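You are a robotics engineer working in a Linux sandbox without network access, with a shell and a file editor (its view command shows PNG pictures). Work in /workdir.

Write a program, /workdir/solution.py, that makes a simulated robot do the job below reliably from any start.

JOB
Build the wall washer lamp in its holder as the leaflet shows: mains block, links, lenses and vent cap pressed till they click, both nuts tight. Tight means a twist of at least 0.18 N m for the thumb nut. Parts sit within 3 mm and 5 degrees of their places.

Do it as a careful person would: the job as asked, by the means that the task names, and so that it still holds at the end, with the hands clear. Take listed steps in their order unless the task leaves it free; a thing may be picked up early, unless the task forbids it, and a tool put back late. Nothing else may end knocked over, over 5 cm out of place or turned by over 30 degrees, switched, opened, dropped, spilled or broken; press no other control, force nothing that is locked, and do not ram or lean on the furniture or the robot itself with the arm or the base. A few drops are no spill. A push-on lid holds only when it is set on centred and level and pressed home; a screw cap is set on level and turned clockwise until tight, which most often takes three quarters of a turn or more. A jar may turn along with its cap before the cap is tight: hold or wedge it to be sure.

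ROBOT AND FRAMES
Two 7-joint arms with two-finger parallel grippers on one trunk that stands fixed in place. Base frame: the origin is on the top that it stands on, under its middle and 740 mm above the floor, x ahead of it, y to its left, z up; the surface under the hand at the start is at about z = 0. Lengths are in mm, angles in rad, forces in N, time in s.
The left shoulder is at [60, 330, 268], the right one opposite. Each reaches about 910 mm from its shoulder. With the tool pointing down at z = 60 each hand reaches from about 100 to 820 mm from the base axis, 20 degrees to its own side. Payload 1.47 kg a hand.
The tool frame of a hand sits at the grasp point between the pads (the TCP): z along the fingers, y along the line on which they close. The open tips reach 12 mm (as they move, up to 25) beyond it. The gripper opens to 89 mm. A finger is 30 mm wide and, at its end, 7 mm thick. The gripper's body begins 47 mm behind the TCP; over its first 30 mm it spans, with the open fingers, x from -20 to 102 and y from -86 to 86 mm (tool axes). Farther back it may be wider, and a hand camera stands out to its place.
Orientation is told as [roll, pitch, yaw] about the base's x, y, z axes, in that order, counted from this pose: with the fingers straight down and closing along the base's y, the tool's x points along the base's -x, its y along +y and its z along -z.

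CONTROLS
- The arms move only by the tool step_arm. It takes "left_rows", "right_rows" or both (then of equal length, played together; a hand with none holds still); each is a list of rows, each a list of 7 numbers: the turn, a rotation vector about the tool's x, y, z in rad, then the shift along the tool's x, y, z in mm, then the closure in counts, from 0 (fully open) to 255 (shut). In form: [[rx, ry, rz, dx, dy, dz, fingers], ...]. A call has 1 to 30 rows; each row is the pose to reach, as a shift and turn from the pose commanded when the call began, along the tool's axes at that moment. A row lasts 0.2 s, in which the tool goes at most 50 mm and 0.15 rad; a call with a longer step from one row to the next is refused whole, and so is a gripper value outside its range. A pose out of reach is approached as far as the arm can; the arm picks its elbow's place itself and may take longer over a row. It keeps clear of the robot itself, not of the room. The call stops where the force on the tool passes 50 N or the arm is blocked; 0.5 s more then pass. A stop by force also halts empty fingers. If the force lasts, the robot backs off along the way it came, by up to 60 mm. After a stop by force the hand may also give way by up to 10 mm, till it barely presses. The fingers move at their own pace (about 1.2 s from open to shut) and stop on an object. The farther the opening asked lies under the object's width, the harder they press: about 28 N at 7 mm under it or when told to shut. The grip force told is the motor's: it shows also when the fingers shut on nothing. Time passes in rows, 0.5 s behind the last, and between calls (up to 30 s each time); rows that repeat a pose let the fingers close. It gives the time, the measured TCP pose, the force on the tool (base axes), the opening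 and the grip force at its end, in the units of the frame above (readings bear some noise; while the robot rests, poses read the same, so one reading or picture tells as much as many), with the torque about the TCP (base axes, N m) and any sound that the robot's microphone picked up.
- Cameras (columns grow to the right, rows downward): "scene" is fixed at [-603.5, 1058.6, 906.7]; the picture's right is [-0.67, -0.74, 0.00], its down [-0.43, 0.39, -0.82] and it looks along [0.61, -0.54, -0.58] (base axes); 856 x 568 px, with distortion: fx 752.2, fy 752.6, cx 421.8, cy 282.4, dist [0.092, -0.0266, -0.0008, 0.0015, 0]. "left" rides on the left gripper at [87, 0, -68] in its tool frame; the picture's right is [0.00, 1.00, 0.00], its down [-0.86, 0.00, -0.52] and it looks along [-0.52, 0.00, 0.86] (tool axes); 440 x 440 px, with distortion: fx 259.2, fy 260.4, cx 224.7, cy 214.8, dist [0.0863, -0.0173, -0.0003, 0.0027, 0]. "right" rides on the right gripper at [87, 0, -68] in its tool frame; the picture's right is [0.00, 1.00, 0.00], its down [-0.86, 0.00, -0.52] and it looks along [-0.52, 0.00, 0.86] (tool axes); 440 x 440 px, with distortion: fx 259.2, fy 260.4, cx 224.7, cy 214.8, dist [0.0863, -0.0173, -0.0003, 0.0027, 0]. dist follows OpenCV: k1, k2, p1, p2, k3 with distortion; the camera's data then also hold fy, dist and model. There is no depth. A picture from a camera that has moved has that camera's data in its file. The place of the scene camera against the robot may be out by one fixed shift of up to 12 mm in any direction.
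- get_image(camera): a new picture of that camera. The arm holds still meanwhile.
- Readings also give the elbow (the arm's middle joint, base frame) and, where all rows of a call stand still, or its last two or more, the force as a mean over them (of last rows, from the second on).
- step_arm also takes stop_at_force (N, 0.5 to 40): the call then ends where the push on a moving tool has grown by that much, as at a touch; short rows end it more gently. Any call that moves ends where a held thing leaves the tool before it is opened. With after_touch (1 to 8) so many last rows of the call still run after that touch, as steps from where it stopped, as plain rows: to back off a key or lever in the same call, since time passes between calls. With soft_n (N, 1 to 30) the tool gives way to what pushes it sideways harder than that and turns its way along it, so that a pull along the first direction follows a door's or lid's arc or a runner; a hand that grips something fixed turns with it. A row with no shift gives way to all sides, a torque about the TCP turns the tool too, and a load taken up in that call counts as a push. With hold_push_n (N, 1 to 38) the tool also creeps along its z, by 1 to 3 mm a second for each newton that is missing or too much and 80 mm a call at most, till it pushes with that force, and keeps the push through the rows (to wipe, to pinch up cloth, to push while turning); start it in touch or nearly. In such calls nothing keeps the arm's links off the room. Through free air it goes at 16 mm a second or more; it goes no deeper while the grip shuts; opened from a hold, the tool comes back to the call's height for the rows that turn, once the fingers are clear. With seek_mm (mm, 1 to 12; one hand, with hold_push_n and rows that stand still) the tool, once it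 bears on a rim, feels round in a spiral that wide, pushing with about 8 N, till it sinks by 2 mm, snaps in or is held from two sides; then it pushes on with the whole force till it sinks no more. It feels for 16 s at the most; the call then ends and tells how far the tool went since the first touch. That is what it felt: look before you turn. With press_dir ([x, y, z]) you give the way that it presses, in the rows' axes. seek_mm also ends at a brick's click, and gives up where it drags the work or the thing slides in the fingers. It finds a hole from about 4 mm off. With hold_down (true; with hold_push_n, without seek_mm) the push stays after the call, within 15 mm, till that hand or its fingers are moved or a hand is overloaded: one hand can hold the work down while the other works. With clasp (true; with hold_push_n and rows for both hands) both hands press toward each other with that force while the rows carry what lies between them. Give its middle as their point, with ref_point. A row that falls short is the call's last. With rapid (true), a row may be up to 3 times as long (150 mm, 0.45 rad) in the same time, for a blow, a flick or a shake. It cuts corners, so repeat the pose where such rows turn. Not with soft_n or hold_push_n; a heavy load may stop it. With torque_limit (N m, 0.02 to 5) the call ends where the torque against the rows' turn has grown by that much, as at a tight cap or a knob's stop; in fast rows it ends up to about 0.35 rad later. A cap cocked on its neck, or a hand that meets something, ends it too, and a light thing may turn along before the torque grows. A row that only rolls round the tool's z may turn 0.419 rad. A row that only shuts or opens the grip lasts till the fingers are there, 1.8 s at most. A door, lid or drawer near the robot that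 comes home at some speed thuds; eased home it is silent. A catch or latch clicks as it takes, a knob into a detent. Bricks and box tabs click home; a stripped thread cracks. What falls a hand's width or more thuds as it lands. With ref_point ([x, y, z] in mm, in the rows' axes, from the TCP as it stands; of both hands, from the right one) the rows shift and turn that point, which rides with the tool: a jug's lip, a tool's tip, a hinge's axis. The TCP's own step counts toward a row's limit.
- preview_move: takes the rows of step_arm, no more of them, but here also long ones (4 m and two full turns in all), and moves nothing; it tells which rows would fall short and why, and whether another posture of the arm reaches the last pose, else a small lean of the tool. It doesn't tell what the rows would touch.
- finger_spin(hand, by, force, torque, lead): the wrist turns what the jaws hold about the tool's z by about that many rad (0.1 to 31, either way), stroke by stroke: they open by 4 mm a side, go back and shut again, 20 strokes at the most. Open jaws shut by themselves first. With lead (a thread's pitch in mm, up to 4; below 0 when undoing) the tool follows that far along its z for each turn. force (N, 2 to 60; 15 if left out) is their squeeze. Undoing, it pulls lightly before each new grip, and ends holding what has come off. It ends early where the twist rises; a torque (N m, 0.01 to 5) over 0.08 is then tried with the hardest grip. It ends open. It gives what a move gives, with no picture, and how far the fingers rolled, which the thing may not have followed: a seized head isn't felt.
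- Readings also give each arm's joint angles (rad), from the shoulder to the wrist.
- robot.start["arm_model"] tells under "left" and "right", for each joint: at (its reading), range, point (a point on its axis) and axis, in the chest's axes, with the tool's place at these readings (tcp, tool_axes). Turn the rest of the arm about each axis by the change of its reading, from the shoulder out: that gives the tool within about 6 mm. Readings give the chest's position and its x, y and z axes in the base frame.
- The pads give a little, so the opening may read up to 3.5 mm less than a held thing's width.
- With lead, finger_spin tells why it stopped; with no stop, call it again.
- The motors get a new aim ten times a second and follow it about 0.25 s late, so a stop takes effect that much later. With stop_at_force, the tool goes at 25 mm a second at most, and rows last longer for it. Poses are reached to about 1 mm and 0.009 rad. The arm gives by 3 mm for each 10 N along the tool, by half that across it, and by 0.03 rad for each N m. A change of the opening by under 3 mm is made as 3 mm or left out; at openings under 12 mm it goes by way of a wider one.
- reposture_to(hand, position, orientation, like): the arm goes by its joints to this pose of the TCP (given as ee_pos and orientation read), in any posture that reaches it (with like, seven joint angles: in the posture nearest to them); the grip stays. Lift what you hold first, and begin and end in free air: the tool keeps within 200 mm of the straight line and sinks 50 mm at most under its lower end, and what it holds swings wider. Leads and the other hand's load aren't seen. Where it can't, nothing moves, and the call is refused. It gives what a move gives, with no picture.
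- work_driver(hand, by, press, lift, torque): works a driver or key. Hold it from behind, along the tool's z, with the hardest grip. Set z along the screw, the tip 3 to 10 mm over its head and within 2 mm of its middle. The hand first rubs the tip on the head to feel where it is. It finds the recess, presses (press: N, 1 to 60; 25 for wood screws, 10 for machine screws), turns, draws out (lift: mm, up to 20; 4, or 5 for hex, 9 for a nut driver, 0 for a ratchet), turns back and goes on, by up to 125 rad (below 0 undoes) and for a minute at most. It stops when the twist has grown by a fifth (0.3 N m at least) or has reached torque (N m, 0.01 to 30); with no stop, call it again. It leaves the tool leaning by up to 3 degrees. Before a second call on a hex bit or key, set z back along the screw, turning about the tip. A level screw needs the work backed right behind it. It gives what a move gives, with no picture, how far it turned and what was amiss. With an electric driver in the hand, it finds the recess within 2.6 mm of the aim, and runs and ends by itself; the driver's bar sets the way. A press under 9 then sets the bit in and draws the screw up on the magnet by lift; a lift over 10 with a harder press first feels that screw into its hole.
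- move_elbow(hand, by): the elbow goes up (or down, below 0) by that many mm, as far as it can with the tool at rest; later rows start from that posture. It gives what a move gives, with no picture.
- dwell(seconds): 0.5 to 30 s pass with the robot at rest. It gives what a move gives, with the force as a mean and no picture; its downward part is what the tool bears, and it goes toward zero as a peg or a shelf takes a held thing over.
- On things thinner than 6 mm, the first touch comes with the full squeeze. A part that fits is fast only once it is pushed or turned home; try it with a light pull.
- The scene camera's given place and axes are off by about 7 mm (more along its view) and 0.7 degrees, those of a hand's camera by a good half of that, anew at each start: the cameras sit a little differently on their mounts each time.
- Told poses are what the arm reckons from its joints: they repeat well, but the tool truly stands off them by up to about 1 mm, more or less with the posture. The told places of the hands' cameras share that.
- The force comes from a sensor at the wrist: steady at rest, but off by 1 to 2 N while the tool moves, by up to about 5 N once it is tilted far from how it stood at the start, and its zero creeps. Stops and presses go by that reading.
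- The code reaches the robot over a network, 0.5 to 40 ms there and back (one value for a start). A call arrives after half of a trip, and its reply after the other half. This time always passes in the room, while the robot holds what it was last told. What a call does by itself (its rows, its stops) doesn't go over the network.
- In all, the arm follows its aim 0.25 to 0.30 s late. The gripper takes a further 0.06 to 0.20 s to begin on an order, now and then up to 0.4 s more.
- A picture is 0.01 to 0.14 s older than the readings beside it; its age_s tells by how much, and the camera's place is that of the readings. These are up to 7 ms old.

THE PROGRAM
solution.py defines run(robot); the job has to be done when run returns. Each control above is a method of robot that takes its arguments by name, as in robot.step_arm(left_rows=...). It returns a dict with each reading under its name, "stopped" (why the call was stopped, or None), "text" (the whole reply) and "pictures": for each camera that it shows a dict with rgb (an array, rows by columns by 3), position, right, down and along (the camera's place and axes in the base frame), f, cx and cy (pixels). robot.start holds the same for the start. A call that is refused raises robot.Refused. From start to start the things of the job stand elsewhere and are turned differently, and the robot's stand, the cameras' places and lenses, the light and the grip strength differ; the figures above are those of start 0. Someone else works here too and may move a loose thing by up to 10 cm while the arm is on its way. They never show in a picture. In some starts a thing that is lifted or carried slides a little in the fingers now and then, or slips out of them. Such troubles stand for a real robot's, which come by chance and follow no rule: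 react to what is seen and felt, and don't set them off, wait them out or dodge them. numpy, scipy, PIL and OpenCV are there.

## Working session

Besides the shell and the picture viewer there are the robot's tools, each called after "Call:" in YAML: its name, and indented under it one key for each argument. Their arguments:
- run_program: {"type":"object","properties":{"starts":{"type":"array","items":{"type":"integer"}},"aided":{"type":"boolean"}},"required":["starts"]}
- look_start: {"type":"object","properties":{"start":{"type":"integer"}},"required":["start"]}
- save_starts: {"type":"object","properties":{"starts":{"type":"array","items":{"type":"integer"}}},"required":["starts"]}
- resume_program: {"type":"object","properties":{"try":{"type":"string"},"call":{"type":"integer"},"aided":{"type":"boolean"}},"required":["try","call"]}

Start 0 reads:
t: 0.0
left_ee_pos: [377.3, 439.4, 322.4]
left_orientation: [0.0, 0.0, 0.0]
left_ft_force: [0.0, 0.0, 0.0]
left_moment: [0.0, 0.0, 0.0]
left_grip_width: 88.8
left_finger_force: 0.2
left_joint angles: [-0.799, -0.529, 0.358, 2.227, 0.18, 1.417, 2.627]
left_elbow: [-0.1, 242.1, 546.1]
right_ee_pos: [389.7, 35.8, 303.3]
right_orientation: [0.0, 0.0, 0.002]
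right_ft_force: [0.0, 0.0, 0.0]
right_moment: [0.0, 0.0, 0.0]
right_grip_width: 88.8
right_finger_force: 0.0
right_joint angles: [0.75, 0.044, 0.089, 1.773, -0.005, 1.325, -2.302]
right_elbow: [105.0, -282.0, 558.0]
chest position: [-0.1, -0.2, 268.1]
chest axes: [[1.0, 0.0004, 0.0], [-0.0004, 1.0, 0.0], [0.0, 0.0, 1.0]]
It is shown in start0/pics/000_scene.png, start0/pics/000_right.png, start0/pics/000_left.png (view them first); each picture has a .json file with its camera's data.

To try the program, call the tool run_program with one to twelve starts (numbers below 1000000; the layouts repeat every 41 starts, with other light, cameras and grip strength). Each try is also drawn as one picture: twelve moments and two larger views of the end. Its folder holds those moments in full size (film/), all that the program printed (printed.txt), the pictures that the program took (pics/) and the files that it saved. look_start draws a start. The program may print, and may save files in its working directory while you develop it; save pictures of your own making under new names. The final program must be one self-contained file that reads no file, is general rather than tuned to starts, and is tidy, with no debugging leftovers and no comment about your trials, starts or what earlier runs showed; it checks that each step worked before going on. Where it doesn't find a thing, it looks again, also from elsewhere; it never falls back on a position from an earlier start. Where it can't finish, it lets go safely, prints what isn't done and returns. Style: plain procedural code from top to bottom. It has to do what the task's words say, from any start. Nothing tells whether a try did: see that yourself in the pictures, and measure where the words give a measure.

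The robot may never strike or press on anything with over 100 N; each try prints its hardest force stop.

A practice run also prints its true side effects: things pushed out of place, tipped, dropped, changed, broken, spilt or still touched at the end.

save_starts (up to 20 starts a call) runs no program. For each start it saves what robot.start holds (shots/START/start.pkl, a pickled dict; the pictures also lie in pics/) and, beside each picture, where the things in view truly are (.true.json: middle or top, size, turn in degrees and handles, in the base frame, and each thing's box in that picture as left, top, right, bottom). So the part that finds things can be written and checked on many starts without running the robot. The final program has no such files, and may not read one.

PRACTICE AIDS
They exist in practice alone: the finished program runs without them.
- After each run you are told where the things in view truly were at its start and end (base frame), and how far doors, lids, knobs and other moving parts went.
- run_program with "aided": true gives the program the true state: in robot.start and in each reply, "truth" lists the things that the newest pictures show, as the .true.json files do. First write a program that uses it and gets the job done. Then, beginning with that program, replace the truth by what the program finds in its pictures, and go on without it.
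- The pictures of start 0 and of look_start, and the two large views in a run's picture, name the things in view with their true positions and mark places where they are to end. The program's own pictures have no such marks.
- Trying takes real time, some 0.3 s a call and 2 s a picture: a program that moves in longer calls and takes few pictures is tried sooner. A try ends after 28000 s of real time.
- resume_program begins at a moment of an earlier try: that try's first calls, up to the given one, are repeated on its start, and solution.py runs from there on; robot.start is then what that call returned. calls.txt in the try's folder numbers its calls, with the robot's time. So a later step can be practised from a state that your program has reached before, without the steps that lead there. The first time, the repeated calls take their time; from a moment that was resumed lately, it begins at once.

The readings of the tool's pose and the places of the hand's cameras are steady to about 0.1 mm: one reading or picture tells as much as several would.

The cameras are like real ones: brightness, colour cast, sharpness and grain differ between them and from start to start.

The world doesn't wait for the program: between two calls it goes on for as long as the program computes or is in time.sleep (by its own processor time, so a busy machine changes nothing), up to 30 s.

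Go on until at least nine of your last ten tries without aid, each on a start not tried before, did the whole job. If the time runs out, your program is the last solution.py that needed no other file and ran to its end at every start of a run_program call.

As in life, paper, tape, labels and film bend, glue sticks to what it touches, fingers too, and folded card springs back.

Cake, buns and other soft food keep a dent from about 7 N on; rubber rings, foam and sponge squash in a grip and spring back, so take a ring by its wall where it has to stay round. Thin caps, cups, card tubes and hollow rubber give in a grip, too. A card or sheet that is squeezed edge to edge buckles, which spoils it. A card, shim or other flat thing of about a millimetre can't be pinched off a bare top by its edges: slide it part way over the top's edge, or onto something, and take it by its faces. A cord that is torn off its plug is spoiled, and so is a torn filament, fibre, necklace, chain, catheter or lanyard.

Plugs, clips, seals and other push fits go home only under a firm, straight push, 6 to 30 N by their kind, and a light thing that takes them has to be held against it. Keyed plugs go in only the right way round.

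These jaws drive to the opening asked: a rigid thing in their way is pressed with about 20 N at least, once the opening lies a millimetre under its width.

```bash
cd /workdir; ls -laR . | head -50; cat start0/pics/*.json; nproc; free -g; python3 -V; pip list 2>/dev/null
```

```text
.:
total 16
drwxr-xr-x  4 agent agent 4096 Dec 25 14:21 .
drwxr-xr-x 22 root  root  4096 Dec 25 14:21 ..
drwxr-xr-x  2 agent agent 4096 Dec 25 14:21 pics
drwxr-xr-x  3 agent agent 4096 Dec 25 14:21 start0

./pics:
total 8
drwxr-xr-x 2 agent agent 4096 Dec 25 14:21 .
drwxr-xr-x 4 agent agent 4096 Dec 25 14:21 ..

./start0:
total 12
drwxr-xr-x 3 agent agent 4096 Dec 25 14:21 .
drwxr-xr-x 4 agent agent 4096 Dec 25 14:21 ..
drwxr-xr-x 2 agent agent 4096 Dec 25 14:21 pics

./start0/pics:
total 1288
drwxr-xr-x 2 agent agent   4096 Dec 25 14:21 .
drwxr-xr-x 3 agent agent   4096 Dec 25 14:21 ..
-rw-r--r-- 1 agent agent    268 Jan  1  1970 000_left.json
-rw-r--r-- 1 agent agent 250815 Jan  1  1970 000_left.png
-rw-r--r-- 1 agent agent    270 Jan  1  1970 000_right.json
-rw-r--r-- 1 agent agent 270149 Jan  1  1970 000_right.png
-rw-r--r-- 1 agent agent    275 Jan  1  1970 000_scene.json
-rw-r--r-- 1 agent agent 772804 Jan  1  1970 000_scene.png
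{"position": [291.1, 439.3, 389.6], "right": [0.0008, 1.0, 0.0009], "down": [0.855, -0.001, 0.5187], "along": [0.5187, 0.0003, -0.855], "f": 259.2, "cx": 224.7, "cy": 214.8, "fy": 260.4, "dist": [0.0863, -0.0173, -0.0003, 0.0027, 0], "model": "radial", "age_s": 0.035}{"position": [303.4, 36.2, 371.1], "right": [-0.0003, 1.0, 0.0003], "down": [0.8553, 0.0001, 0.5181], "along": [0.5181, 0.0005, -0.8553], "f": 259.2, "cx": 224.7, "cy": 214.8, "fy": 260.4, "dist": [0.0863, -0.0173, -0.0003, 0.0027, 0], "model": "radial", "age_s": 0.017}{"position": [-603.5, 1058.6, 906.7], "right": [-0.6673, -0.7448, 0.0], "down": [-0.4312, 0.3864, -0.8153], "along": [0.6072, -0.5441, -0.579], "f": 752.2, "cx": 421.8, "cy": 282.4, "fy": 752.6, "dist": [0.092, -0.0266, -0.0008, 0.0015, 0], "model": "radial", "age_s": 0.019}2
               total        used        free      shared  buff/cache   available
Mem:               3           0           3           0           0           3
Swap:              0           0           0
Python 3.13.15
```

View /workdir/start0/pics/000_scene.png

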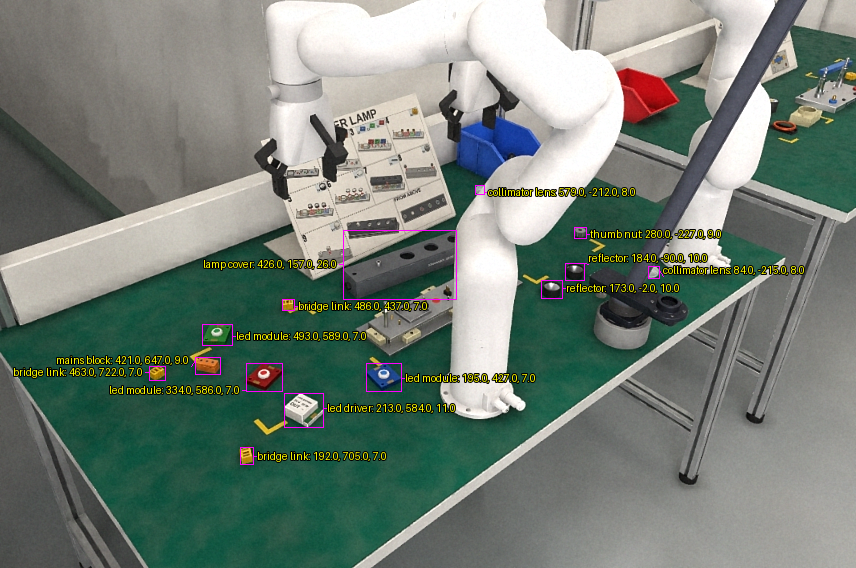

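View /workdir/start0/pics/000_right.png

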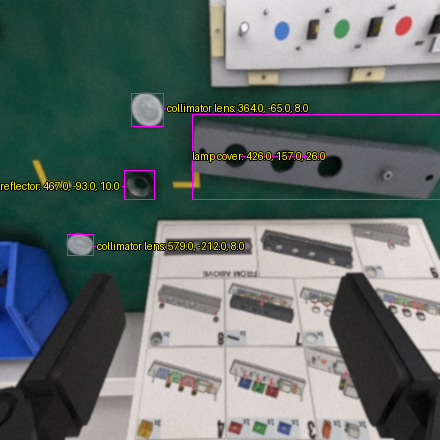

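View /workdir/start0/pics/000_left.png

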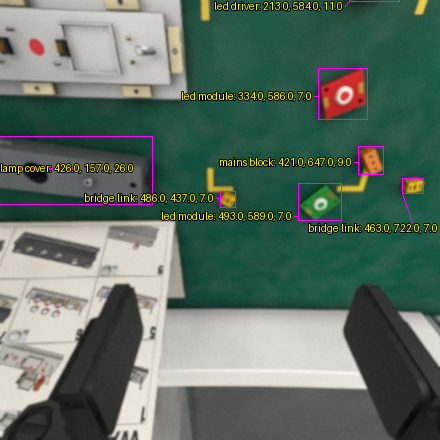

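Call:
save_starts:
  starts: [0,1,2,3,4,5,6,7,8,9,10,11,12,13,14,15,16,17,18,19]

```text
shots/0: start.pkl, pics/000_scene.true.json, pics/000_right.true.json, pics/000_left.true.json
shots/1: start.pkl, pics/000_scene.true.json, pics/000_right.true.json, pics/000_left.true.json
shots/2: start.pkl, pics/000_scene.true.json, pics/000_right.true.json, pics/000_left.true.json
shots/3: start.pkl, pics/000_scene.true.json, pics/000_right.true.json, pics/000_left.true.json
shots/4: start.pkl, pics/000_scene.true.json, pics/000_right.true.json, pics/000_left.true.json
shots/5: start.pkl, pics/000_scene.true.json, pics/000_right.true.json, pics/000_left.true.json
shots/6: start.pkl, pics/000_scene.true.json, pics/000_right.true.json, pics/000_left.true.json
shots/7: start.pkl, pics/000_scene.true.json, pics/000_right.true.json, pics/000_left.true.json
shots/8: start.pkl, pics/000_scene.true.json, pics/000_right.true.json, pics/000_left.true.json
shots/9: start.pkl, pics/000_scene.true.json, pics/000_right.true.json, pics/000_left.true.json
shots/10: start.pkl, pics/000_scene.true.json, pics/000_right.true.json, pics/000_left.true.json
shots/11: start.pkl, pics/000_scene.true.json, pics/000_right.true.json, pics/000_left.true.json
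shots/12: start.pkl, pics/000_scene.true.json, pics/000_right.true.json, pics/000_left.true.json
shots/13: start.pkl, pics/000_scene.true.json, pics/000_right.true.json, pics/000_left.true.json
shots/14: start.pkl, pics/000_scene.true.json, pics/000_right.true.json, pics/000_left.true.json
shots/15: start.pkl, pics/000_scene.true.json, pics/000_right.true.json, pics/000_left.true.json
shots/16: start.pkl, pics/000_scene.true.json, pics/000_right.true.json, pics/000_left.true.json
shots/17: start.pkl, pics/000_scene.true.json, pics/000_right.true.json, pics/000_left.true.json
shots/18: start.pkl, pics/000_scene.true.json, pics/000_right.true.json, pics/000_left.true.json
shots/19: start.pkl, pics/000_scene.true.json, pics/000_right.true.json, pics/000_left.true.json
```

Call:
look_start:
  start: 1

```text
t: 0.0
left_ee_pos: [352.7, 169.9, 326.3]
left_orientation: [0.0, 0.0, 0.0]
left_ft_force: [0.0, 0.0, 0.0]
left_moment: [0.0, 0.0, 0.0]
left_grip_width: 88.8
left_finger_force: 0.1
left_joint angles: [1.077, -0.557, -0.433, 2.217, -0.225, 1.443, -2.409]
left_elbow: [25.2, 441.1, 541.9]
right_ee_pos: [436.9, -154.2, 288.1]
right_orientation: [0.003, -0.001, 0.0]
right_ft_force: [0.0, 0.0, 0.0]
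right_moment: [0.0, 0.0, 0.0]
right_grip_width: 88.8
right_finger_force: 0.0
right_joint angles: [1.45, -0.36, -0.88, 2.086, -0.283, 1.299, -2.463]
right_elbow: [92.1, -406.0, 554.0]
chest position: [0.0, -0.0, 268.1]
chest axes: [[1.0, 0.0004, 0.0], [-0.0004, 1.0, 0.0], [0.0, 0.0, 1.0]]
pictures: runs/002_start1/pics/000_scene.png, runs/002_start1/pics/000_right.png, runs/002_start1/pics/000_left.png
```

```bash
cd /workdir; ls shots/0 shots/0/pics; python3 -c "
import json,pickle
for c in ['scene','left','right']:
    d=json.load(open(f'shots/0/pics/000_{c}.true.json'))
    print(c)
    for t in (d if isinstance(d,list) else d.items()): print('  ',t)
s=pickle.load(open('shots/0/start.pkl','rb'))
for k,v in s.items():
    if k!='pictures': print(k,v)
print({k:(v if k!='rgb' else v.shape) for k,v in s['pictures']['left'].items()})
"; python3 -c "import numpy,scipy,cv2,PIL;print(numpy.__version__,scipy.__version__,cv2.__version__,PIL.__version__)"; python3 -c "import torch"; which gcc g++ cc; python3 -c "import matplotlib"
```

```text
shots/0:
pics
start.pkl

shots/0/pics:
000_left.json
000_left.png
000_left.true.json
000_right.json
000_right.png
000_right.true.json
000_scene.json
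000_scene.png
000_scene.true.json
scene
   ('time_s', 0.0)
   ('things', [{'name': 'led driver', 'centre': [213.0, 584.0, 11.0], 'size': [49.0, 40.0, 22.0], 'yaw': -165.0, 'tilt': 0, 'foot_top_z': [0.0, 22.0], 'box': [284, 393, 323, 427]}, {'name': 'led module', 'centre': [334.0, 586.0, 7.0], 'size': [50.0, 42.0, 14.0], 'yaw': -68.0, 'tilt': 0, 'foot_top_z': [0.0, 14.0], 'box': [246, 363, 282, 391]}, {'name': 'reflector', 'centre': [184.0, -90.0, 10.0], 'size': [38.0, 38.0, 20.0], 'yaw': -18.0, 'tilt': 0, 'foot_top_z': [0.0, 20.0], 'box': [565, 263, 584, 280]}, {'name': 'led module', 'centre': [493.0, 589.0, 7.0], 'size': [50.0, 42.0, 14.0], 'yaw': 137.0, 'tilt': 0, 'foot_top_z': [0.0, 14.0], 'box': [202, 324, 232, 345]}, {'name': 'reflector', 'centre': [173.0, -2.0, 10.0], 'size': [38.0, 38.0, 20.0], 'yaw': 174.0, 'tilt': 0, 'foot_top_z': [0.0, 20.0], 'box': [541, 280, 562, 298]}, {'name': 'led module', 'centre': [195.0, 427.0, 7.0], 'size': [50.0, 42.0, 14.0], 'yaw': 174.0, 'tilt': 0, 'foot_top_z': [0.0, 14.0], 'box': [366, 363, 401, 391]}, {'name': 'reflector', 'centre': [467.0, -93.0, 10.0], 'size': [38.0, 38.0, 20.0], 'yaw': 117.0, 'tilt': 0, 'foot_top_z': [0.0, 20.0]}, {'name': 'lamp cover', 'centre': [426.0, 157.0, 26.0], 'size': [328.0, 58.0, 51.0], 'yaw': -98.0, 'tilt': 0, 'foot_top_z': [0.0, 51.0], 'box': [343, 230, 456, 299]}, {'name': 'mains block', 'centre': [421.0, 647.0, 9.0], 'size': [16.0, 36.0, 18.0], 'yaw': -56.0, 'tilt': 0, 'foot_top_z': [0.0, 18.0], 'box': [195, 357, 220, 374]}, {'name': 'bridge link', 'centre': [486.0, 437.0, 7.0], 'size': [20.0, 16.0, 14.0], 'yaw': 60.0, 'tilt': 0, 'foot_top_z': [0.0, 14.0], 'box': [282, 299, 294, 310]}, {'name': 'collimator lens', 'centre': [364.0, -65.0, 8.0], 'size': [38.0, 38.0, 16.0], 'yaw': -46.0, 'tilt': 0,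 'foot_top_z': [0.0, 16.0]}, {'name': 'bridge link', 'centre': [192.0, 705.0, 7.0], 'size': [20.0, 16.0, 14.0], 'yaw': 158.0, 'tilt': 0, 'foot_top_z': [0.0, 14.0], 'box': [240, 447, 253, 464]}, {'name': 'collimator lens', 'centre': [579.0, -212.0, 8.0], 'size': [38.0, 38.0, 16.0], 'yaw': -3.0, 'tilt': 0, 'foot_top_z': [0.0, 16.0], 'box': [475, 185, 484, 194]}, {'name': 'bridge link', 'centre': [463.0, 722.0, 7.0], 'size': [20.0, 16.0, 14.0], 'yaw': -81.0, 'tilt': 0, 'foot_top_z': [0.0, 14.0], 'box': [149, 366, 165, 380]}, {'name': 'collimator lens', 'centre': [84.0, -215.0, 8.0], 'size': [38.0, 38.0, 16.0], 'yaw': -158.0, 'tilt': 0, 'foot_top_z': [0.0, 16.0], 'box': [648, 266, 659, 278]}, {'name': 'thumb nut', 'centre': [280.0, -227.0, 9.0], 'size': [26.0, 26.0, 18.0], 'yaw': 61.0, 'tilt': 0, 'foot_top_z': [0.0, 18.0], 'box': [574, 227, 586, 238]}])
left
   ('time_s', 0.0)
   ('things', [{'name': 'led driver', 'centre': [213.0, 584.0, 11.0], 'size': [49.0, 40.0, 22.0], 'yaw': -165.0, 'tilt': 0, 'foot_top_z': [0.0, 22.0], 'box': [349, -19, 399, 1]}, {'name': 'led module', 'centre': [334.0, 586.0, 7.0], 'size': [50.0, 42.0, 14.0], 'yaw': -68.0, 'tilt': 0, 'foot_top_z': [0.0, 14.0], 'box': [318, 68, 367, 119]}, {'name': 'reflector', 'centre': [184.0, -90.0, 10.0], 'size': [38.0, 38.0, 20.0], 'yaw': -18.0, 'tilt': 0, 'foot_top_z': [0.0, 20.0]}, {'name': 'led module', 'centre': [493.0, 589.0, 7.0], 'size': [50.0, 42.0, 14.0], 'yaw': 137.0, 'tilt': 0, 'foot_top_z': [0.0, 14.0], 'box': [298, 183, 341, 220]}, {'name': 'reflector', 'centre': [173.0, -2.0, 10.0], 'size': [38.0, 38.0, 20.0], 'yaw': 174.0, 'tilt': 0, 'foot_top_z': [0.0, 20.0]}, {'name': 'led module', 'centre': [195.0, 427.0, 7.0], 'size': [50.0, 42.0, 14.0], 'yaw': 174.0, 'tilt': 0, 'foot_top_z': [0.0, 14.0]}, {'name':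 'reflector', 'centre': [467.0, -93.0, 10.0], 'size': [38.0, 38.0, 20.0], 'yaw': 117.0, 'tilt': 0, 'foot_top_z': [0.0, 20.0]}, {'name': 'lamp cover', 'centre': [426.0, 157.0, 26.0], 'size': [328.0, 58.0, 51.0], 'yaw': -98.0, 'tilt': 0, 'foot_top_z': [0.0, 51.0], 'box': [-2, 136, 152, 204]}, {'name': 'mains block', 'centre': [421.0, 647.0, 9.0], 'size': [16.0, 36.0, 18.0], 'yaw': -56.0, 'tilt': 0, 'foot_top_z': [0.0, 18.0], 'box': [358, 146, 383, 174]}, {'name': 'bridge link', 'centre': [486.0, 437.0, 7.0], 'size': [20.0, 16.0, 14.0], 'yaw': 60.0, 'tilt': 0, 'foot_top_z': [0.0, 14.0], 'box': [220, 191, 235, 207]}, {'name': 'collimator lens', 'centre': [364.0, -65.0, 8.0], 'size': [38.0, 38.0, 16.0], 'yaw': -46.0, 'tilt': 0, 'foot_top_z': [0.0, 16.0]}, {'name': 'bridge link', 'centre': [192.0, 705.0, 7.0], 'size': [20.0, 16.0, 14.0], 'yaw': 158.0, 'tilt': 0, 'foot_top_z': [0.0, 14.0]}, {'name': 'collimator lens', 'centre': [579.0, -212.0, 8.0], 'size': [38.0, 38.0, 16.0], 'yaw': -3.0, 'tilt': 0, 'foot_top_z': [0.0, 16.0]}, {'name': 'bridge link', 'centre': [463.0, 722.0, 7.0], 'size': [20.0, 16.0, 14.0], 'yaw': -81.0, 'tilt': 0, 'foot_top_z': [0.0, 14.0], 'box': [402, 178, 423, 193]}, {'name': 'collimator lens', 'centre': [84.0, -215.0, 8.0], 'size': [38.0, 38.0, 16.0], 'yaw': -158.0, 'tilt': 0, 'foot_top_z': [0.0, 16.0]}, {'name': 'thumb nut', 'centre': [280.0, -227.0, 9.0], 'size': [26.0, 26.0, 18.0], 'yaw': 61.0, 'tilt': 0, 'foot_top_z': [0.0, 18.0]}])
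right
   ('time_s', 0.0)
   ('things', [{'name': 'led driver', 'centre': [213.0, 584.0, 11.0], 'size': [49.0, 40.0, 22.0], 'yaw': -165.0, 'tilt': 0, 'foot_top_z': [0.0, 22.0]}, {'name': 'led module', 'centre': [334.0, 586.0, 7.0], 'size': [50.0, 42.0, 14.0], 'yaw': -68.0, 'tilt': 0, 'foot_top_z': [0.0, 14.0]}, {'name': 'reflector', 'centre': [184.0, -90.0, 10.0], 'size': [38.0, 38.0, 20.0], 'yaw': -18.0, 'tilt': 0, 'foot_top_z': [0.0, 20.0]}, {'name': 'led module', 'centre': [493.0, 589.0, 7.0], 'size': [50.0, 42.0, 14.0], 'yaw': 137.0, 'tilt': 0, 'foot_top_z': [0.0, 14.0]}, {'name': 'reflector', 'centre': [173.0, -2.0, 10.0], 'size': [38.0, 38.0, 20.0], 'yaw': 174.0, 'tilt': 0, 'foot_top_z': [0.0, 20.0]}, {'name': 'led module', 'centre': [195.0, 427.0, 7.0], 'size': [50.0, 42.0, 14.0], 'yaw': 174.0, 'tilt': 0, 'foot_top_z': [0.0, 14.0]}, {'name': 'reflector', 'centre': [467.0, -93.0, 10.0], 'size': [38.0, 38.0, 20.0], 'yaw': 117.0, 'tilt': 0, 'foot_top_z': [0.0, 20.0], 'box': [124, 170, 154, 199]}, {'name': 'lamp cover', 'centre': [426.0, 157.0, 26.0], 'size': [328.0, 58.0, 51.0], 'yaw': -98.0, 'tilt': 0, 'foot_top_z': [0.0, 51.0], 'box': [192, 114, 453, 199]}, {'name': 'mains block', 'centre': [421.0, 647.0, 9.0], 'size': [16.0, 36.0, 18.0], 'yaw': -56.0, 'tilt': 0, 'foot_top_z': [0.0, 18.0]}, {'name': 'bridge link', 'centre': [486.0, 437.0, 7.0], 'size': [20.0, 16.0, 14.0], 'yaw': 60.0, 'tilt': 0, 'foot_top_z': [0.0, 14.0]}, {'name': 'collimator lens', 'centre': [364.0, -65.0, 8.0], 'size': [38.0, 38.0, 16.0], 'yaw': -46.0, 'tilt': 0, 'foot_top_z': [0.0, 16.0], 'box': [131, 93, 163, 126]}, {'name': 'bridge link', 'centre': [192.0, 705.0, 7.0], 'size': [20.0, 16.0, 14.0], 'yaw': 158.0, 'tilt': 0, 'foot_top_z': [0.0, 14.0]}, {'name': 'collimator lens', 'centre': [579.0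, -212.0, 8.0], 'size': [38.0, 38.0, 16.0], 'yaw': -3.0, 'tilt': 0, 'foot_top_z': [0.0, 16.0], 'box': [67, 234, 93, 255]}, {'name': 'bridge link', 'centre': [463.0, 722.0, 7.0], 'size': [20.0, 16.0, 14.0], 'yaw': -81.0, 'tilt': 0, 'foot_top_z': [0.0, 14.0]}, {'name': 'collimator lens', 'centre': [84.0, -215.0, 8.0], 'size': [38.0, 38.0, 16.0], 'yaw': -158.0, 'tilt': 0, 'foot_top_z': [0.0, 16.0]}, {'name': 'thumb nut', 'centre': [280.0, -227.0, 9.0], 'size': [26.0, 26.0, 18.0], 'yaw': 61.0, 'tilt': 0, 'foot_top_z': [0.0, 18.0]}])
stopped None
text t: 0.0
left_ee_pos: [377.3, 439.4, 322.4]
left_orientation: [0.0, 0.0, 0.0]
left_ft_force: [0.0, 0.0, 0.0]
left_moment: [0.0, 0.0, 0.0]
left_grip_width: 88.8
left_finger_force: 0.2
left_joint angles: [-0.799, -0.529, 0.358, 2.227, 0.18, 1.417, 2.627]
left_elbow: [-0.1, 242.1, 546.1]
right_ee_pos: [389.7, 35.8, 303.3]
right_orientation: [0.0, 0.0, 0.002]
right_ft_force: [0.0, 0.0, 0.0]
right_moment: [0.0, 0.0, 0.0]
right_grip_width: 88.8
right_finger_force: 0.0
right_joint angles: [0.75, 0.044, 0.089, 1.773, -0.005, 1.325, -2.302]
right_elbow: [105.0, -282.0, 558.0]
chest position: [-0.1, -0.2, 268.1]
chest axes: [[1.0, 0.0004, 0.0], [-0.0004, 1.0, 0.0], [0.0, 0.0, 1.0]]
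t 0.0
left_ee_pos [377.3, 439.4, 322.4]
left_orientation [0.0, 0.0, 0.0]
left_ft_force [0.0, 0.0, 0.0]
left_moment [0.0, 0.0, 0.0]
left_grip_width 88.8
left_finger_force 0.2
left_joint angles [-0.799, -0.529, 0.358, 2.227, 0.18, 1.417, 2.627]
left_elbow [-0.1, 242.1, 546.1]
right_ee_pos [389.7, 35.8, 303.3]
right_orientation [0.0, 0.0, 0.002]
right_ft_force [0.0, 0.0, 0.0]
right_moment [0.0, 0.0, 0.0]
right_grip_width 88.8
right_finger_force 0.0
right_joint angles [0.75, 0.044, 0.089, 1.773, -0.005, 1.325, -2.302]
right_elbow [105.0, -282.0, 558.0]
chest position [-0.1, -0.2, 268.1]
chest axes [[1.0, 0.0004, 0.0], [-0.0004, 1.0, 0.0], [0.0, 0.0, 1.0]]
arm_model {'left': {'at': [-0.79919, -0.52936, 0.35779, 2.22687, 0.18012, 1.41791, 2.6269], 'range': [[-3.05433, 3.05433], [-2.02458, 2.05949], [-3.05433, 3.05433], [-0.05236, 3.15905], [-3.05433, 3.05433], [-1.65806, 3.10669], [-3.05433, 3.05433]], 'point': [[60.0, 330.0, 0.0], [60.0, 330.0, 0.0], [-43.2, 223.9, 252.9], [-0.4, 241.6, 277.8], [311.2, 401.8, 301.1], [311.2, 401.8, 301.1], [377.4, 439.2, 204.2]], 'axis': [[0.0, 0.0, -1.0], [-0.7168, 0.6973, 0.0], [0.3521, 0.362, -0.8631], [-0.4606, 0.8698, 0.1768], [-0.8604, -0.4865, 0.1518], [-0.4923, 0.8705, -0.0002], [-0.0006, -0.0001, 1.0]], 'slides': [False, False, False, False, False, False, False], 'tcp': [377.5, 439.2, 54.4], 'tool_axes': [[-1.0, 0.0, -0.0006], [0.0, 1.0, 0.0001], [0.0006, 0.0001, -1.0]]}, 'right': {'at': [0.75067, 0.04433, 0.08866, 1.77291, -0.00454, 1.3247, -2.30226], 'range': [[-3.05433, 3.05433], [-2.02458, 2.05949], [-3.05433, 3.05433], [-0.05236, 3.15905], [-3.05433, 3.05433], [-1.65806, 3.10669], [-3.05433, 3.05433]], 'point': [[60.0, -330.0, 0.0], [60.0, -330.0, 0.0], [69.5, -321.1, 292.7], [104.5, -282.1, 290.4], [339.0, -20.8, 282.1], [339.0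, -20.8, 282.1], [389.7, 35.7, 185.1]], 'axis': [[0.0, 0.0, 1.0], [-0.6821, 0.7312, 0.0], [0.0324, 0.0302, 0.999], [-0.7441, 0.668, 0.0039], [0.6472, 0.7223, -0.2437], [-0.7449, 0.6672, -0.0005], [0.0002, -0.0005, -1.0]], 'slides': [False, False, False, False, False, False, False], 'tcp': [389.8, 35.7, 35.3], 'tool_axes': [[-1.0, -0.0011, -0.0002], [-0.0011, 1.0, -0.0005], [0.0002, -0.0005, -1.0]]}}
{'position': array([291.1, 439.3, 389.6]), 'right': array([8.e-04, 1.e+00, 9.e-04]), 'down': array([ 0.855 , -0.001 ,  0.5187]), 'along': array([ 5.187e-01,  3.000e-04, -8.550e-01]), 'f': 259.2, 'cx': 224.7, 'cy': 214.8, 'fy': 260.4, 'dist': array([ 0.0863, -0.0173, -0.0003,  0.0027,  0.    ]), 'model': 'radial', 'age_s': 0.035, 'rgb': (440, 440, 3)}
2.3.5 1.16.1 4.12.0 12.3.0Traceback (most recent call last):
  File "<string>", line 1, in <module>
    import torch
ModuleNotFoundError: No module named 'torch'
which: no gcc in (/usr/local/sbin:/usr/local/bin:/usr/sbin:/usr/bin:/sbin:/bin)
which: no g++ in (/usr/local/sbin:/usr/local/bin:/usr/sbin:/usr/bin:/sbin:/bin)
which: no cc in (/usr/local/sbin:/usr/local/bin:/usr/sbin:/usr/bin:/sbin:/bin)
Traceback (most recent call last):
  File "<string>", line 1, in <module>
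    import matplotlib
ModuleNotFoundError: No module named 'matplotlib'
```

View /workdir/runs/002_start1/pics/000_scene.png

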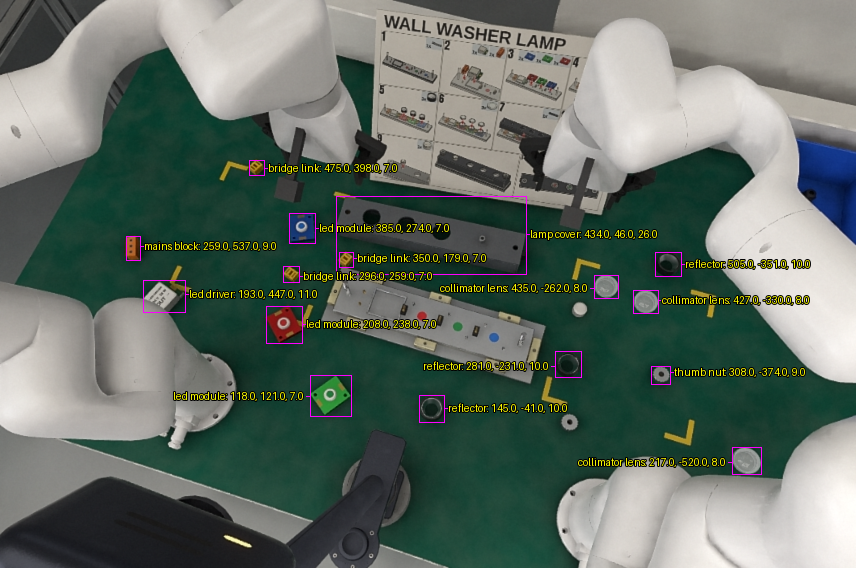

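Call:
save_starts:
  starts: [20,21,22,23,24,25,26,27,28,29,30,31,32,33,34,35,36,37,38,39]

```text
shots/20: start.pkl, pics/000_scene.true.json, pics/000_right.true.json, pics/000_left.true.json
shots/21: start.pkl, pics/000_scene.true.json, pics/000_right.true.json, pics/000_left.true.json
shots/22: start.pkl, pics/000_scene.true.json, pics/000_right.true.json, pics/000_left.true.json
shots/23: start.pkl, pics/000_scene.true.json, pics/000_right.true.json, pics/000_left.true.json
shots/24: start.pkl, pics/000_scene.true.json, pics/000_right.true.json, pics/000_left.true.json
shots/25: start.pkl, pics/000_scene.true.json, pics/000_right.true.json, pics/000_left.true.json
shots/26: start.pkl, pics/000_scene.true.json, pics/000_right.true.json, pics/000_left.true.json
shots/27: start.pkl, pics/000_scene.true.json, pics/000_right.true.json, pics/000_left.true.json
shots/28: start.pkl, pics/000_scene.true.json, pics/000_right.true.json, pics/000_left.true.json
shots/29: start.pkl, pics/000_scene.true.json, pics/000_right.true.json, pics/000_left.true.json
shots/30: start.pkl, pics/000_scene.true.json, pics/000_right.true.json, pics/000_left.true.json
shots/31: start.pkl, pics/000_scene.true.json, pics/000_right.true.json, pics/000_left.true.json
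shots/32: start.pkl, pics/000_scene.true.json, pics/000_right.true.json, pics/000_left.true.json
shots/33: start.pkl, pics/000_scene.true.json, pics/000_right.true.json, pics/000_left.true.json
shots/34: start.pkl, pics/000_scene.true.json, pics/000_right.true.json, pics/000_left.true.json
shots/35: start.pkl, pics/000_scene.true.json, pics/000_right.true.json, pics/000_left.true.json
shots/36: start.pkl, pics/000_scene.true.json, pics/000_right.true.json, pics/000_left.true.json
shots/37: start.pkl, pics/000_scene.true.json, pics/000_right.true.json, pics/000_left.true.json
shots/38: start.pkl, pics/000_scene.true.json, pics/000_right.true.json, pics/000_left.true.json
shots/39: start.pkl, pics/000_scene.true.json, pics/000_right.true.json, pics/000_left.true.json
```

```bash
cd /workdir; mkdir -p v; cat > mont.py <<'E'
import sys,cv2,numpy as np
def mont(files,out,cols,scale=1.0,labels=None):
    ims=[cv2.imread(f) if isinstance(f,str) else f for f in files]
    ims=[cv2.resize(i,None,fx=scale,fy=scale,interpolation=cv2.INTER_AREA if scale<1 else cv2.INTER_CUBIC) for i in ims]
    h=max(i.shape[0] for i in ims);w=max(i.shape[1] for i in ims)
    rows=(len(ims)+cols-1)//cols
    M=np.zeros((rows*h,cols*w,3),np.uint8)
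    for k,i in enumerate(ims):
        i=i.copy()
        if labels: cv2.putText(i,str(labels[k]),(3,14),0,0.5,(0,255,255),1)
        M[k//cols*h:k//cols*h+i.shape[0],k%cols*w:k%cols*w+i.shape[1]]=i
    cv2.imwrite(out,M)
if __name__=='__main__':
    mont(sys.argv[4:],sys.argv[1],int(sys.argv[2]),float(sys.argv[3]),[f.split('/')[-1] for f in sys.argv[4:]])
E
python3 -c "
from mont import *
mont([f'shots/{i}/pics/000_scene.png' for i in range(2,14)],'v/m.png',3,0.7,list(range(2,14)))"
```

```text
(no output)
```

View /workdir/v/m.png

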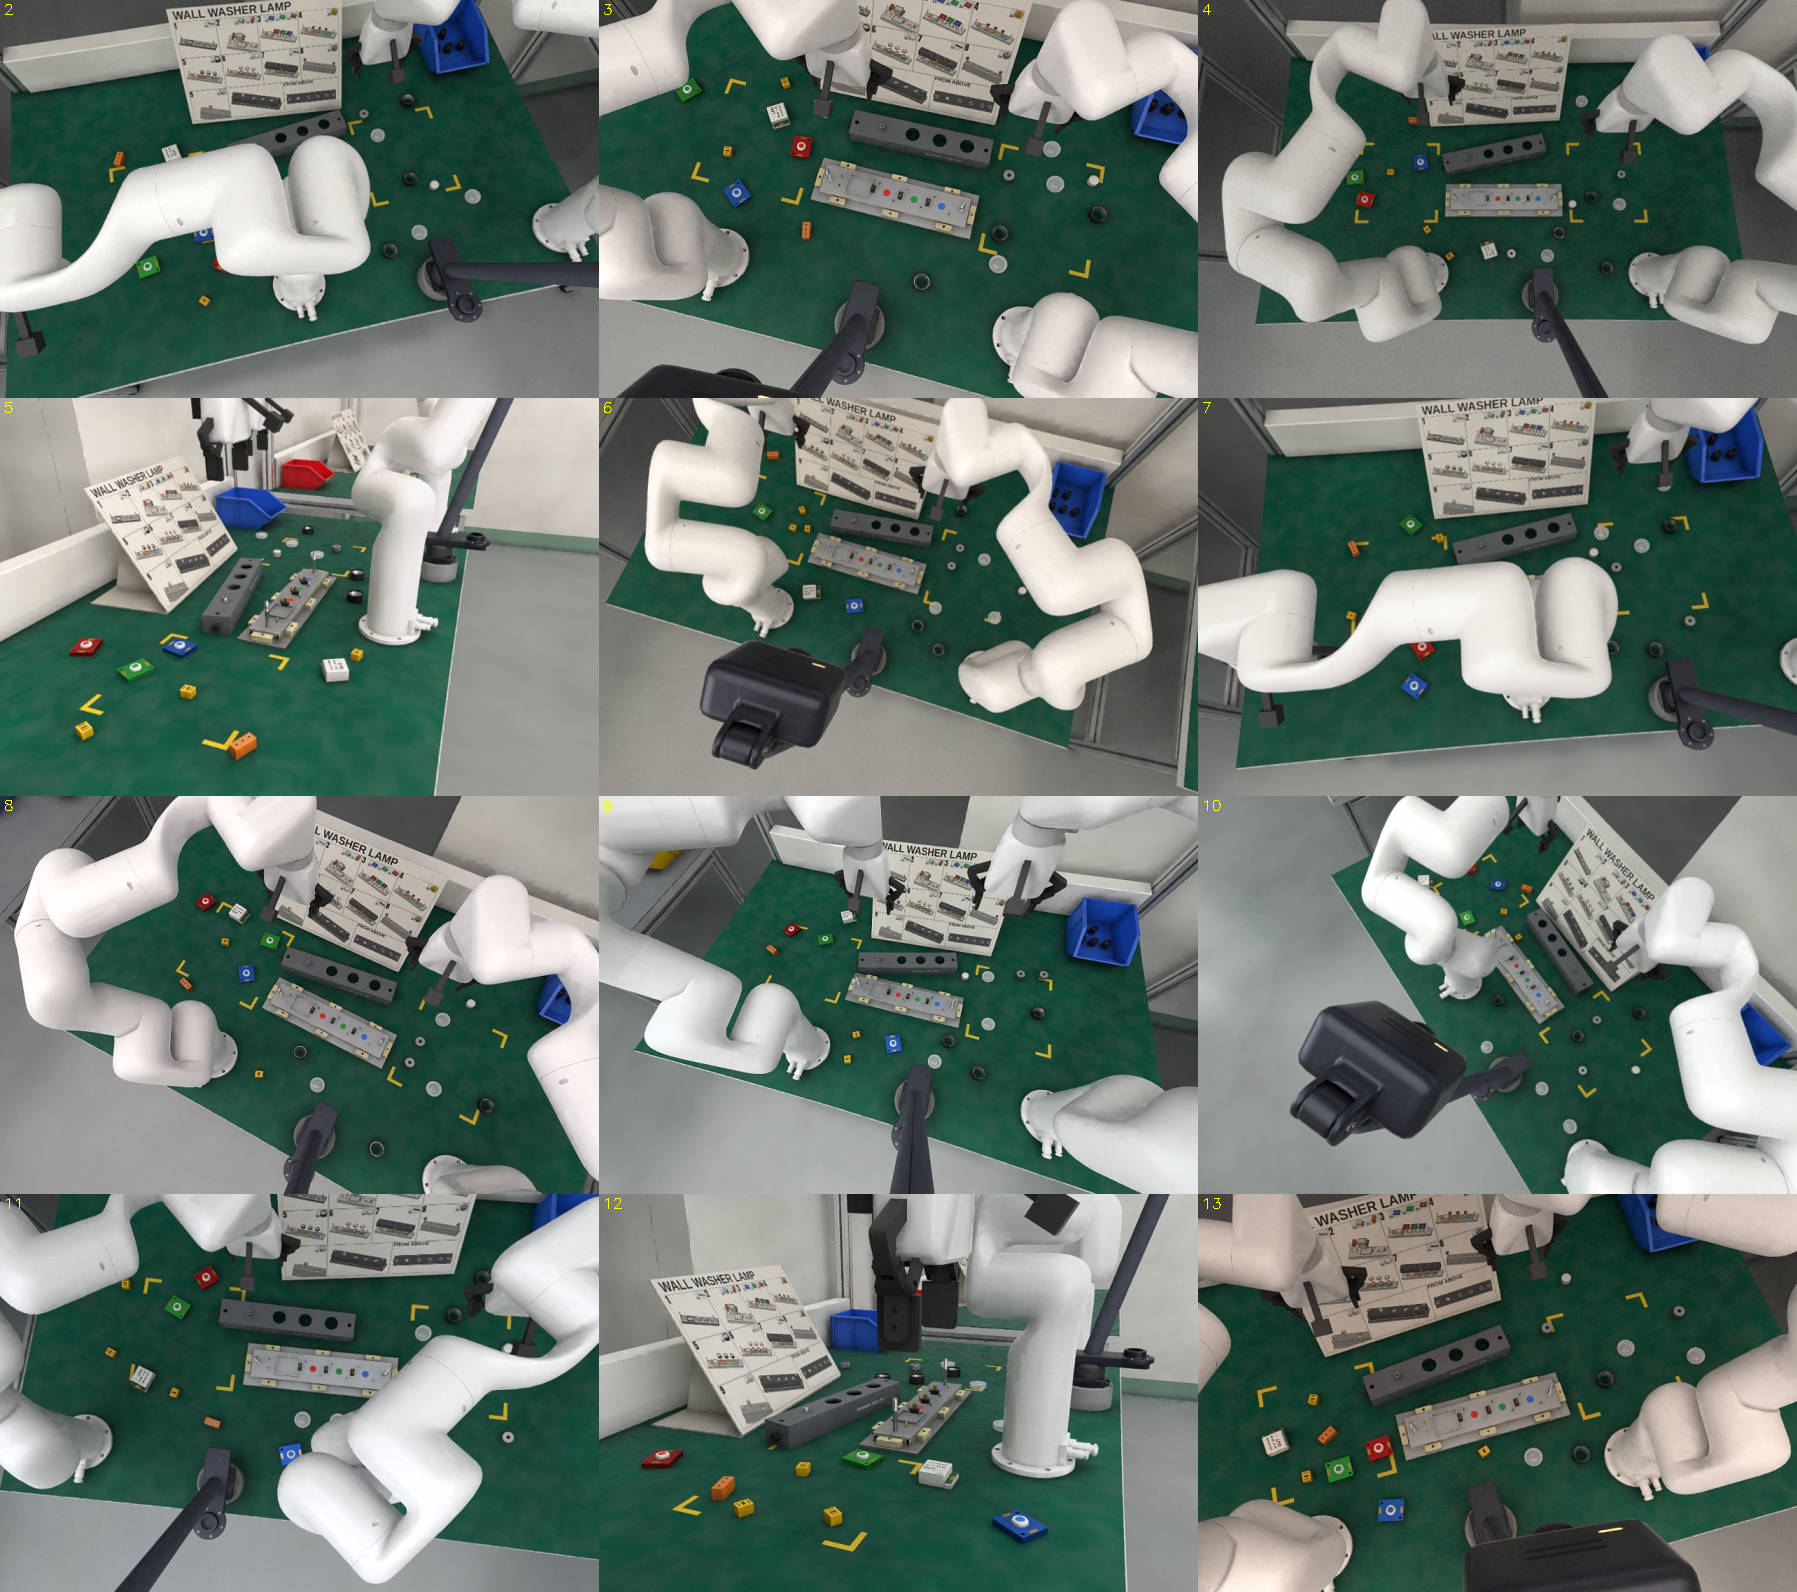

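```bash
cd /workdir; cat > stats.py <<'E'
import json,pickle,numpy as np,collections,cv2
D=collections.defaultdict(list)
for i in range(40):
    d=json.load(open(f'shots/{i}/pics/000_scene.true.json'))
    s=pickle.load(open(f'shots/{i}/start.pkl','rb'))
    c=collections.Counter(t['name'] for t in d['things'])
    cov=[t for t in d['things'] if t['name']=='lamp cover']
    print(i,len(d['things']),[(t['centre'],t['yaw']) for t in cov],s['left_ee_pos'],s['right_ee_pos'],s['left_orientation'][2],s['right_orientation'][2], [k for k in d if k not in('time_s','things')])
    for t in d['things']: D[t['name']].append(t)
for n,l in D.items():
    c=np.array([t['centre'] for t in l])
    print(n,len(l),c.min(0),c.max(0),set(tuple(t['size']) for t in l),set(t['tilt'] for t in l),set(k for t in l for k in t))
im=np.full((1000,1700,3),255,np.uint8)
cols=[(0,0,255),(0,160,0),(255,0,0),(0,200,200),(200,0,200),(200,200,0),(0,0,0),(0,128,255),(128,128,128),(128,0,0),(0,0,128),(0,80,0)]
for k,(n,l) in enumerate(D.items()):
    cv2.putText(im,n,(10,20+20*k),0,0.6,cols[k],2)
    for t in l: cv2.circle(im,(int(900-t['centre'][1]),int(800-t['centre'][0])),5,cols[k],-1)
for y in(-330,330): cv2.circle(im,(900-y,740),63,(0,0,0),1)
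for x in range(0,800,100): cv2.line(im,(0,800-x),(1700,800-x),(220,220,220));cv2.putText(im,str(x),(1650,800-x),0,0.5,(0,0,0))
for y in range(-700,900,100): cv2.line(im,(900-y,0),(900-y,1000),(220,220,220));cv2.putText(im,str(y),(900-y,990),0,0.5,(0,0,0))
cv2.imwrite('v/m.png',im)
E
python3 stats.py
```

```text
0 16 [([426.0, 157.0, 26.0], -98.0)] [377.3, 439.4, 322.4] [389.7, 35.8, 303.3] 0.0 0.002 []
1 16 [([434.0, 46.0, 26.0], 94.0)] [352.7, 169.9, 326.3] [436.9, -154.2, 288.1] 0.0 0.0 []
2 16 [([448.0, 278.0, 26.0], -83.0)] [67.9, 730.3, 349.1] [459.2, 56.5, 246.6] 0.0 0.0 []
3 16 [([427.0, -19.0, 26.0], -89.0)] [374.0, 115.8, 305.4] [408.0, -216.8, 269.5] -0.001 0.002 []
4 16 [([428.0, 133.0, 26.0], -77.0)] [461.0, 284.1, 322.2] [370.4, -128.6, 344.2] 0.002 0.0 []
5 16 [([420.0, 322.0, 26.0], -78.0)] [365.3, 423.1, 325.1] [506.9, 5.1, 293.3] 0.0 -0.002 []
6 16 [([405.0, 92.0, 26.0], -83.0)] [456.6, 369.2, 284.6] [384.7, -74.7, 340.1] 0.003 -0.002 []
7 16 [([432.0, 328.0, 26.0], -79.0)] [68.6, 730.5, 355.2] [459.9, 55.9, 274.6] 0.0 -0.002 []
8 16 [([410.0, 138.0, 26.0], -82.0)] [382.3, 259.1, 355.8] [385.0, -70.5, 328.7] -0.002 0.0 []
9 16 [([406.0, 125.0, 26.0], -75.0)] [405.8, 222.4, 258.9] [383.9, -77.0, 348.5] -0.002 0.0 []
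10 16 [([384.0, 232.0, 26.0], 85.0)] [387.6, 448.6, 344.9] [389.5, 40.9, 294.0] 0.0 0.0 []
11 16 [([397.0, -104.0, 26.0], -91.0)] [460.3, -47.3, 226.3] [344.0, -486.6, 355.3] 0.0 0.002 []
12 16 [([429.0, 278.0, 26.0], -104.0)] [111.7, 727.0, 280.3] [460.1, -46.9, 351.1] 0.0 0.002 []
13 16 [([366.0, 19.0, 26.0], -83.0)] [427.1, 178.4, 262.3] [428.7, -173.8, 271.3] 0.0 0.002 []
14 16 [([441.0, -3.0, 26.0], -85.0)] [390.6, 29.4, 324.9] [444.1, -479.5, 313.0] 0.002 0.0 []
15 16 [([383.0, -85.0, 26.0], -95.0)] [460.3, 48.4, 225.9] [435.8, -369.7, 317.4] 0.002 0.0 []
16 16 [([447.0, -10.0, 26.0], -93.0)] [458.7, 56.8, 274.0] [506.1, -347.8, 274.3] 0.0 0.0 []
17 16 [([433.0, 282.0, 26.0], -90.0)] [432.8, 501.0, 266.0] [388.3, 49.6, 309.4] -0.002 0.0 []
18 16 [([431.0, 38.0, 26.0], -86.0)] [399.4, 232.3, 273.3] [430.6, -167.9, 253.0] -0.002 0.0 []
19 16 [([449.0, 312.0, 26.0], -83.0)] [68.9, 730.5, 355.8] [462.2, 14.6, 326.7] 0.0 0.0 []
20 16 [([423.0, -190.0, 26.0], -85.0)] [455.7, -81.2, 289.0] [361.6, -529.1, 330.9] 0.0 0.0 []
21 16 [([438.0, 100.0, 26.0], -85.0)] [439.0, 146.4, 261.6] [422.6, -189.3, 315.4] 0.002 0.0 []
22 16 [([437.0, -164.0, 26.0], 86.0)] [462.3, 20.4, 345.2] [423.3, -512.9, 299.1] 0.0 0.0 []
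23 16 [([448.0, 268.0, 26.0], -93.0)] [85.9, 729.5, 355.3] [462.6, -20.4, 247.6] 0.002 0.0 []
24 16 [([371.0, -77.0, 26.0], -106.0)] [388.8, 47.5, 277.3] [447.0, -347.7, 282.1] 0.0 0.004 []
25 16 [([442.0, -253.0, 26.0], -88.0)] [497.6, -19.6, 322.7] [380.4, -453.1, 307.8] 0.0 0.002 []
26 16 [([417.0, 126.0, 26.0], -97.0)] [308.1, 471.1, 318.3] [388.2, 51.8, 282.1] 0.0 0.001 []
27 16 [([352.0, 261.0, 26.0], -82.0)] [397.2, 237.5, 329.1] [357.4, -159.5, 315.7] 0.004 0.0 []
28 16 [([430.0, 122.0, 26.0], -80.0)] [414.6, 206.1, 312.9] [363.7, -144.6, 311.3] 0.0 0.002 []
29 16 [([417.0, -160.0, 26.0], -92.0)] [460.3, -40.8, 259.6] [185.5, -710.7, 251.1] -0.002 0.0 []
30 16 [([425.0, 21.0, 26.0], -78.0)] [386.8, 61.0, 297.5] [400.9, -231.6, 287.3] 0.0 0.0 []
31 16 [([421.0, 303.0, 26.0], -86.0)] [431.8, 462.1, 261.2] [516.3, 32.5, 249.0] 0.0 0.0 []
32 16 [([423.0, 87.0, 26.0], -91.0)] [356.3, 161.9, 321.3] [380.6, -92.9, 352.7] -0.002 0.0 []
33 16 [([434.0, 34.0, 26.0], -89.0)] [381.3, 89.3, 286.5] [399.6, -233.4, 338.9] 0.002 0.002 []
34 16 [([376.0, 63.0, 26.0], 78.0)] [436.8, 273.2, 265.4] [383.9, -76.6, 296.5] 0.0 0.0 []
35 16 [([385.0, 76.0, 26.0], 85.0)] [395.3, 478.7, 323.6] [463.3, 2.3, 354.5] 0.0 0.0 []
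36 16 [([425.0, 4.0, 26.0], -97.0)] [458.2, 64.3, 225.5] [425.5, -242.5, 354.0] 0.0 0.0 []
37 16 [([405.0, 230.0, 26.0], -82.0)] [376.0, 269.1, 308.1] [384.3, -76.4, 311.3] -0.002 0.0 []
38 16 [([429.0, 96.0, 26.0], -81.0)] [444.1, 314.5, 271.8] [390.6, -31.3, 288.3] 0.0 0.0 []
39 16 [([415.0, 9.0, 26.0], 82.0)] [399.4, 233.6, 338.5] [384.0, -77.0, 349.9] 0.0 0.0 []
led driver 39 [ 43. -92.  11.] [570. 735.  11.] {(49.0, 40.0, 22.0)} {0} {'foot_top_z', 'box', 'size', 'yaw', 'centre', 'name', 'tilt'}
led module 118 [  30. -219.    7.] [609. 837.   7.] {(50.0, 42.0, 14.0)} {0} {'foot_top_z', 'box', 'size', 'yaw', 'centre', 'name', 'tilt'}
reflector 116 [  17. -692.   10.] [599. 267.  10.] {(38.0, 38.0, 20.0)} {0} {'foot_top_z', 'box', 'size', 'yaw', 'centre', 'name', 'tilt'}
lamp cover 40 [ 352. -253.   26.] [449. 328.  26.] {(328.0, 58.0, 51.0)} {0} {'foot_top_z', 'box', 'size', 'yaw', 'centre', 'name', 'tilt'}
mains block 38 [  74. -114.    9.] [553. 760.   9.] {(16.0, 36.0, 18.0)} {0} {'foot_top_z', 'box', 'size', 'yaw', 'centre', 'name', 'tilt'}
bridge link 112 [ 56. -44.   7.] [619. 797.   7.] {(20.0, 16.0, 14.0)} {0} {'foot_top_z', 'box', 'size', 'yaw', 'centre', 'name', 'tilt'}
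collimator lens 114 [   2. -639.    8.] [617. 225.   8.] {(38.0, 38.0, 16.0)} {0} {'foot_top_z', 'box', 'size', 'yaw', 'centre', 'name', 'tilt'}
thumb nut 59 [   9. -637.    9.] [510. 163.   9.] {(26.0, 26.0, 18.0)} {0} {'foot_top_z', 'box', 'size', 'yaw', 'centre', 'name', 'tilt'}
vent cap 4 [ 208. -638.    8.] [467. 100.   8.] {(22.0, 22.0, 16.0)} {0} {'foot_top_z', 'box', 'size', 'yaw', 'centre', 'name', 'tilt'}
```

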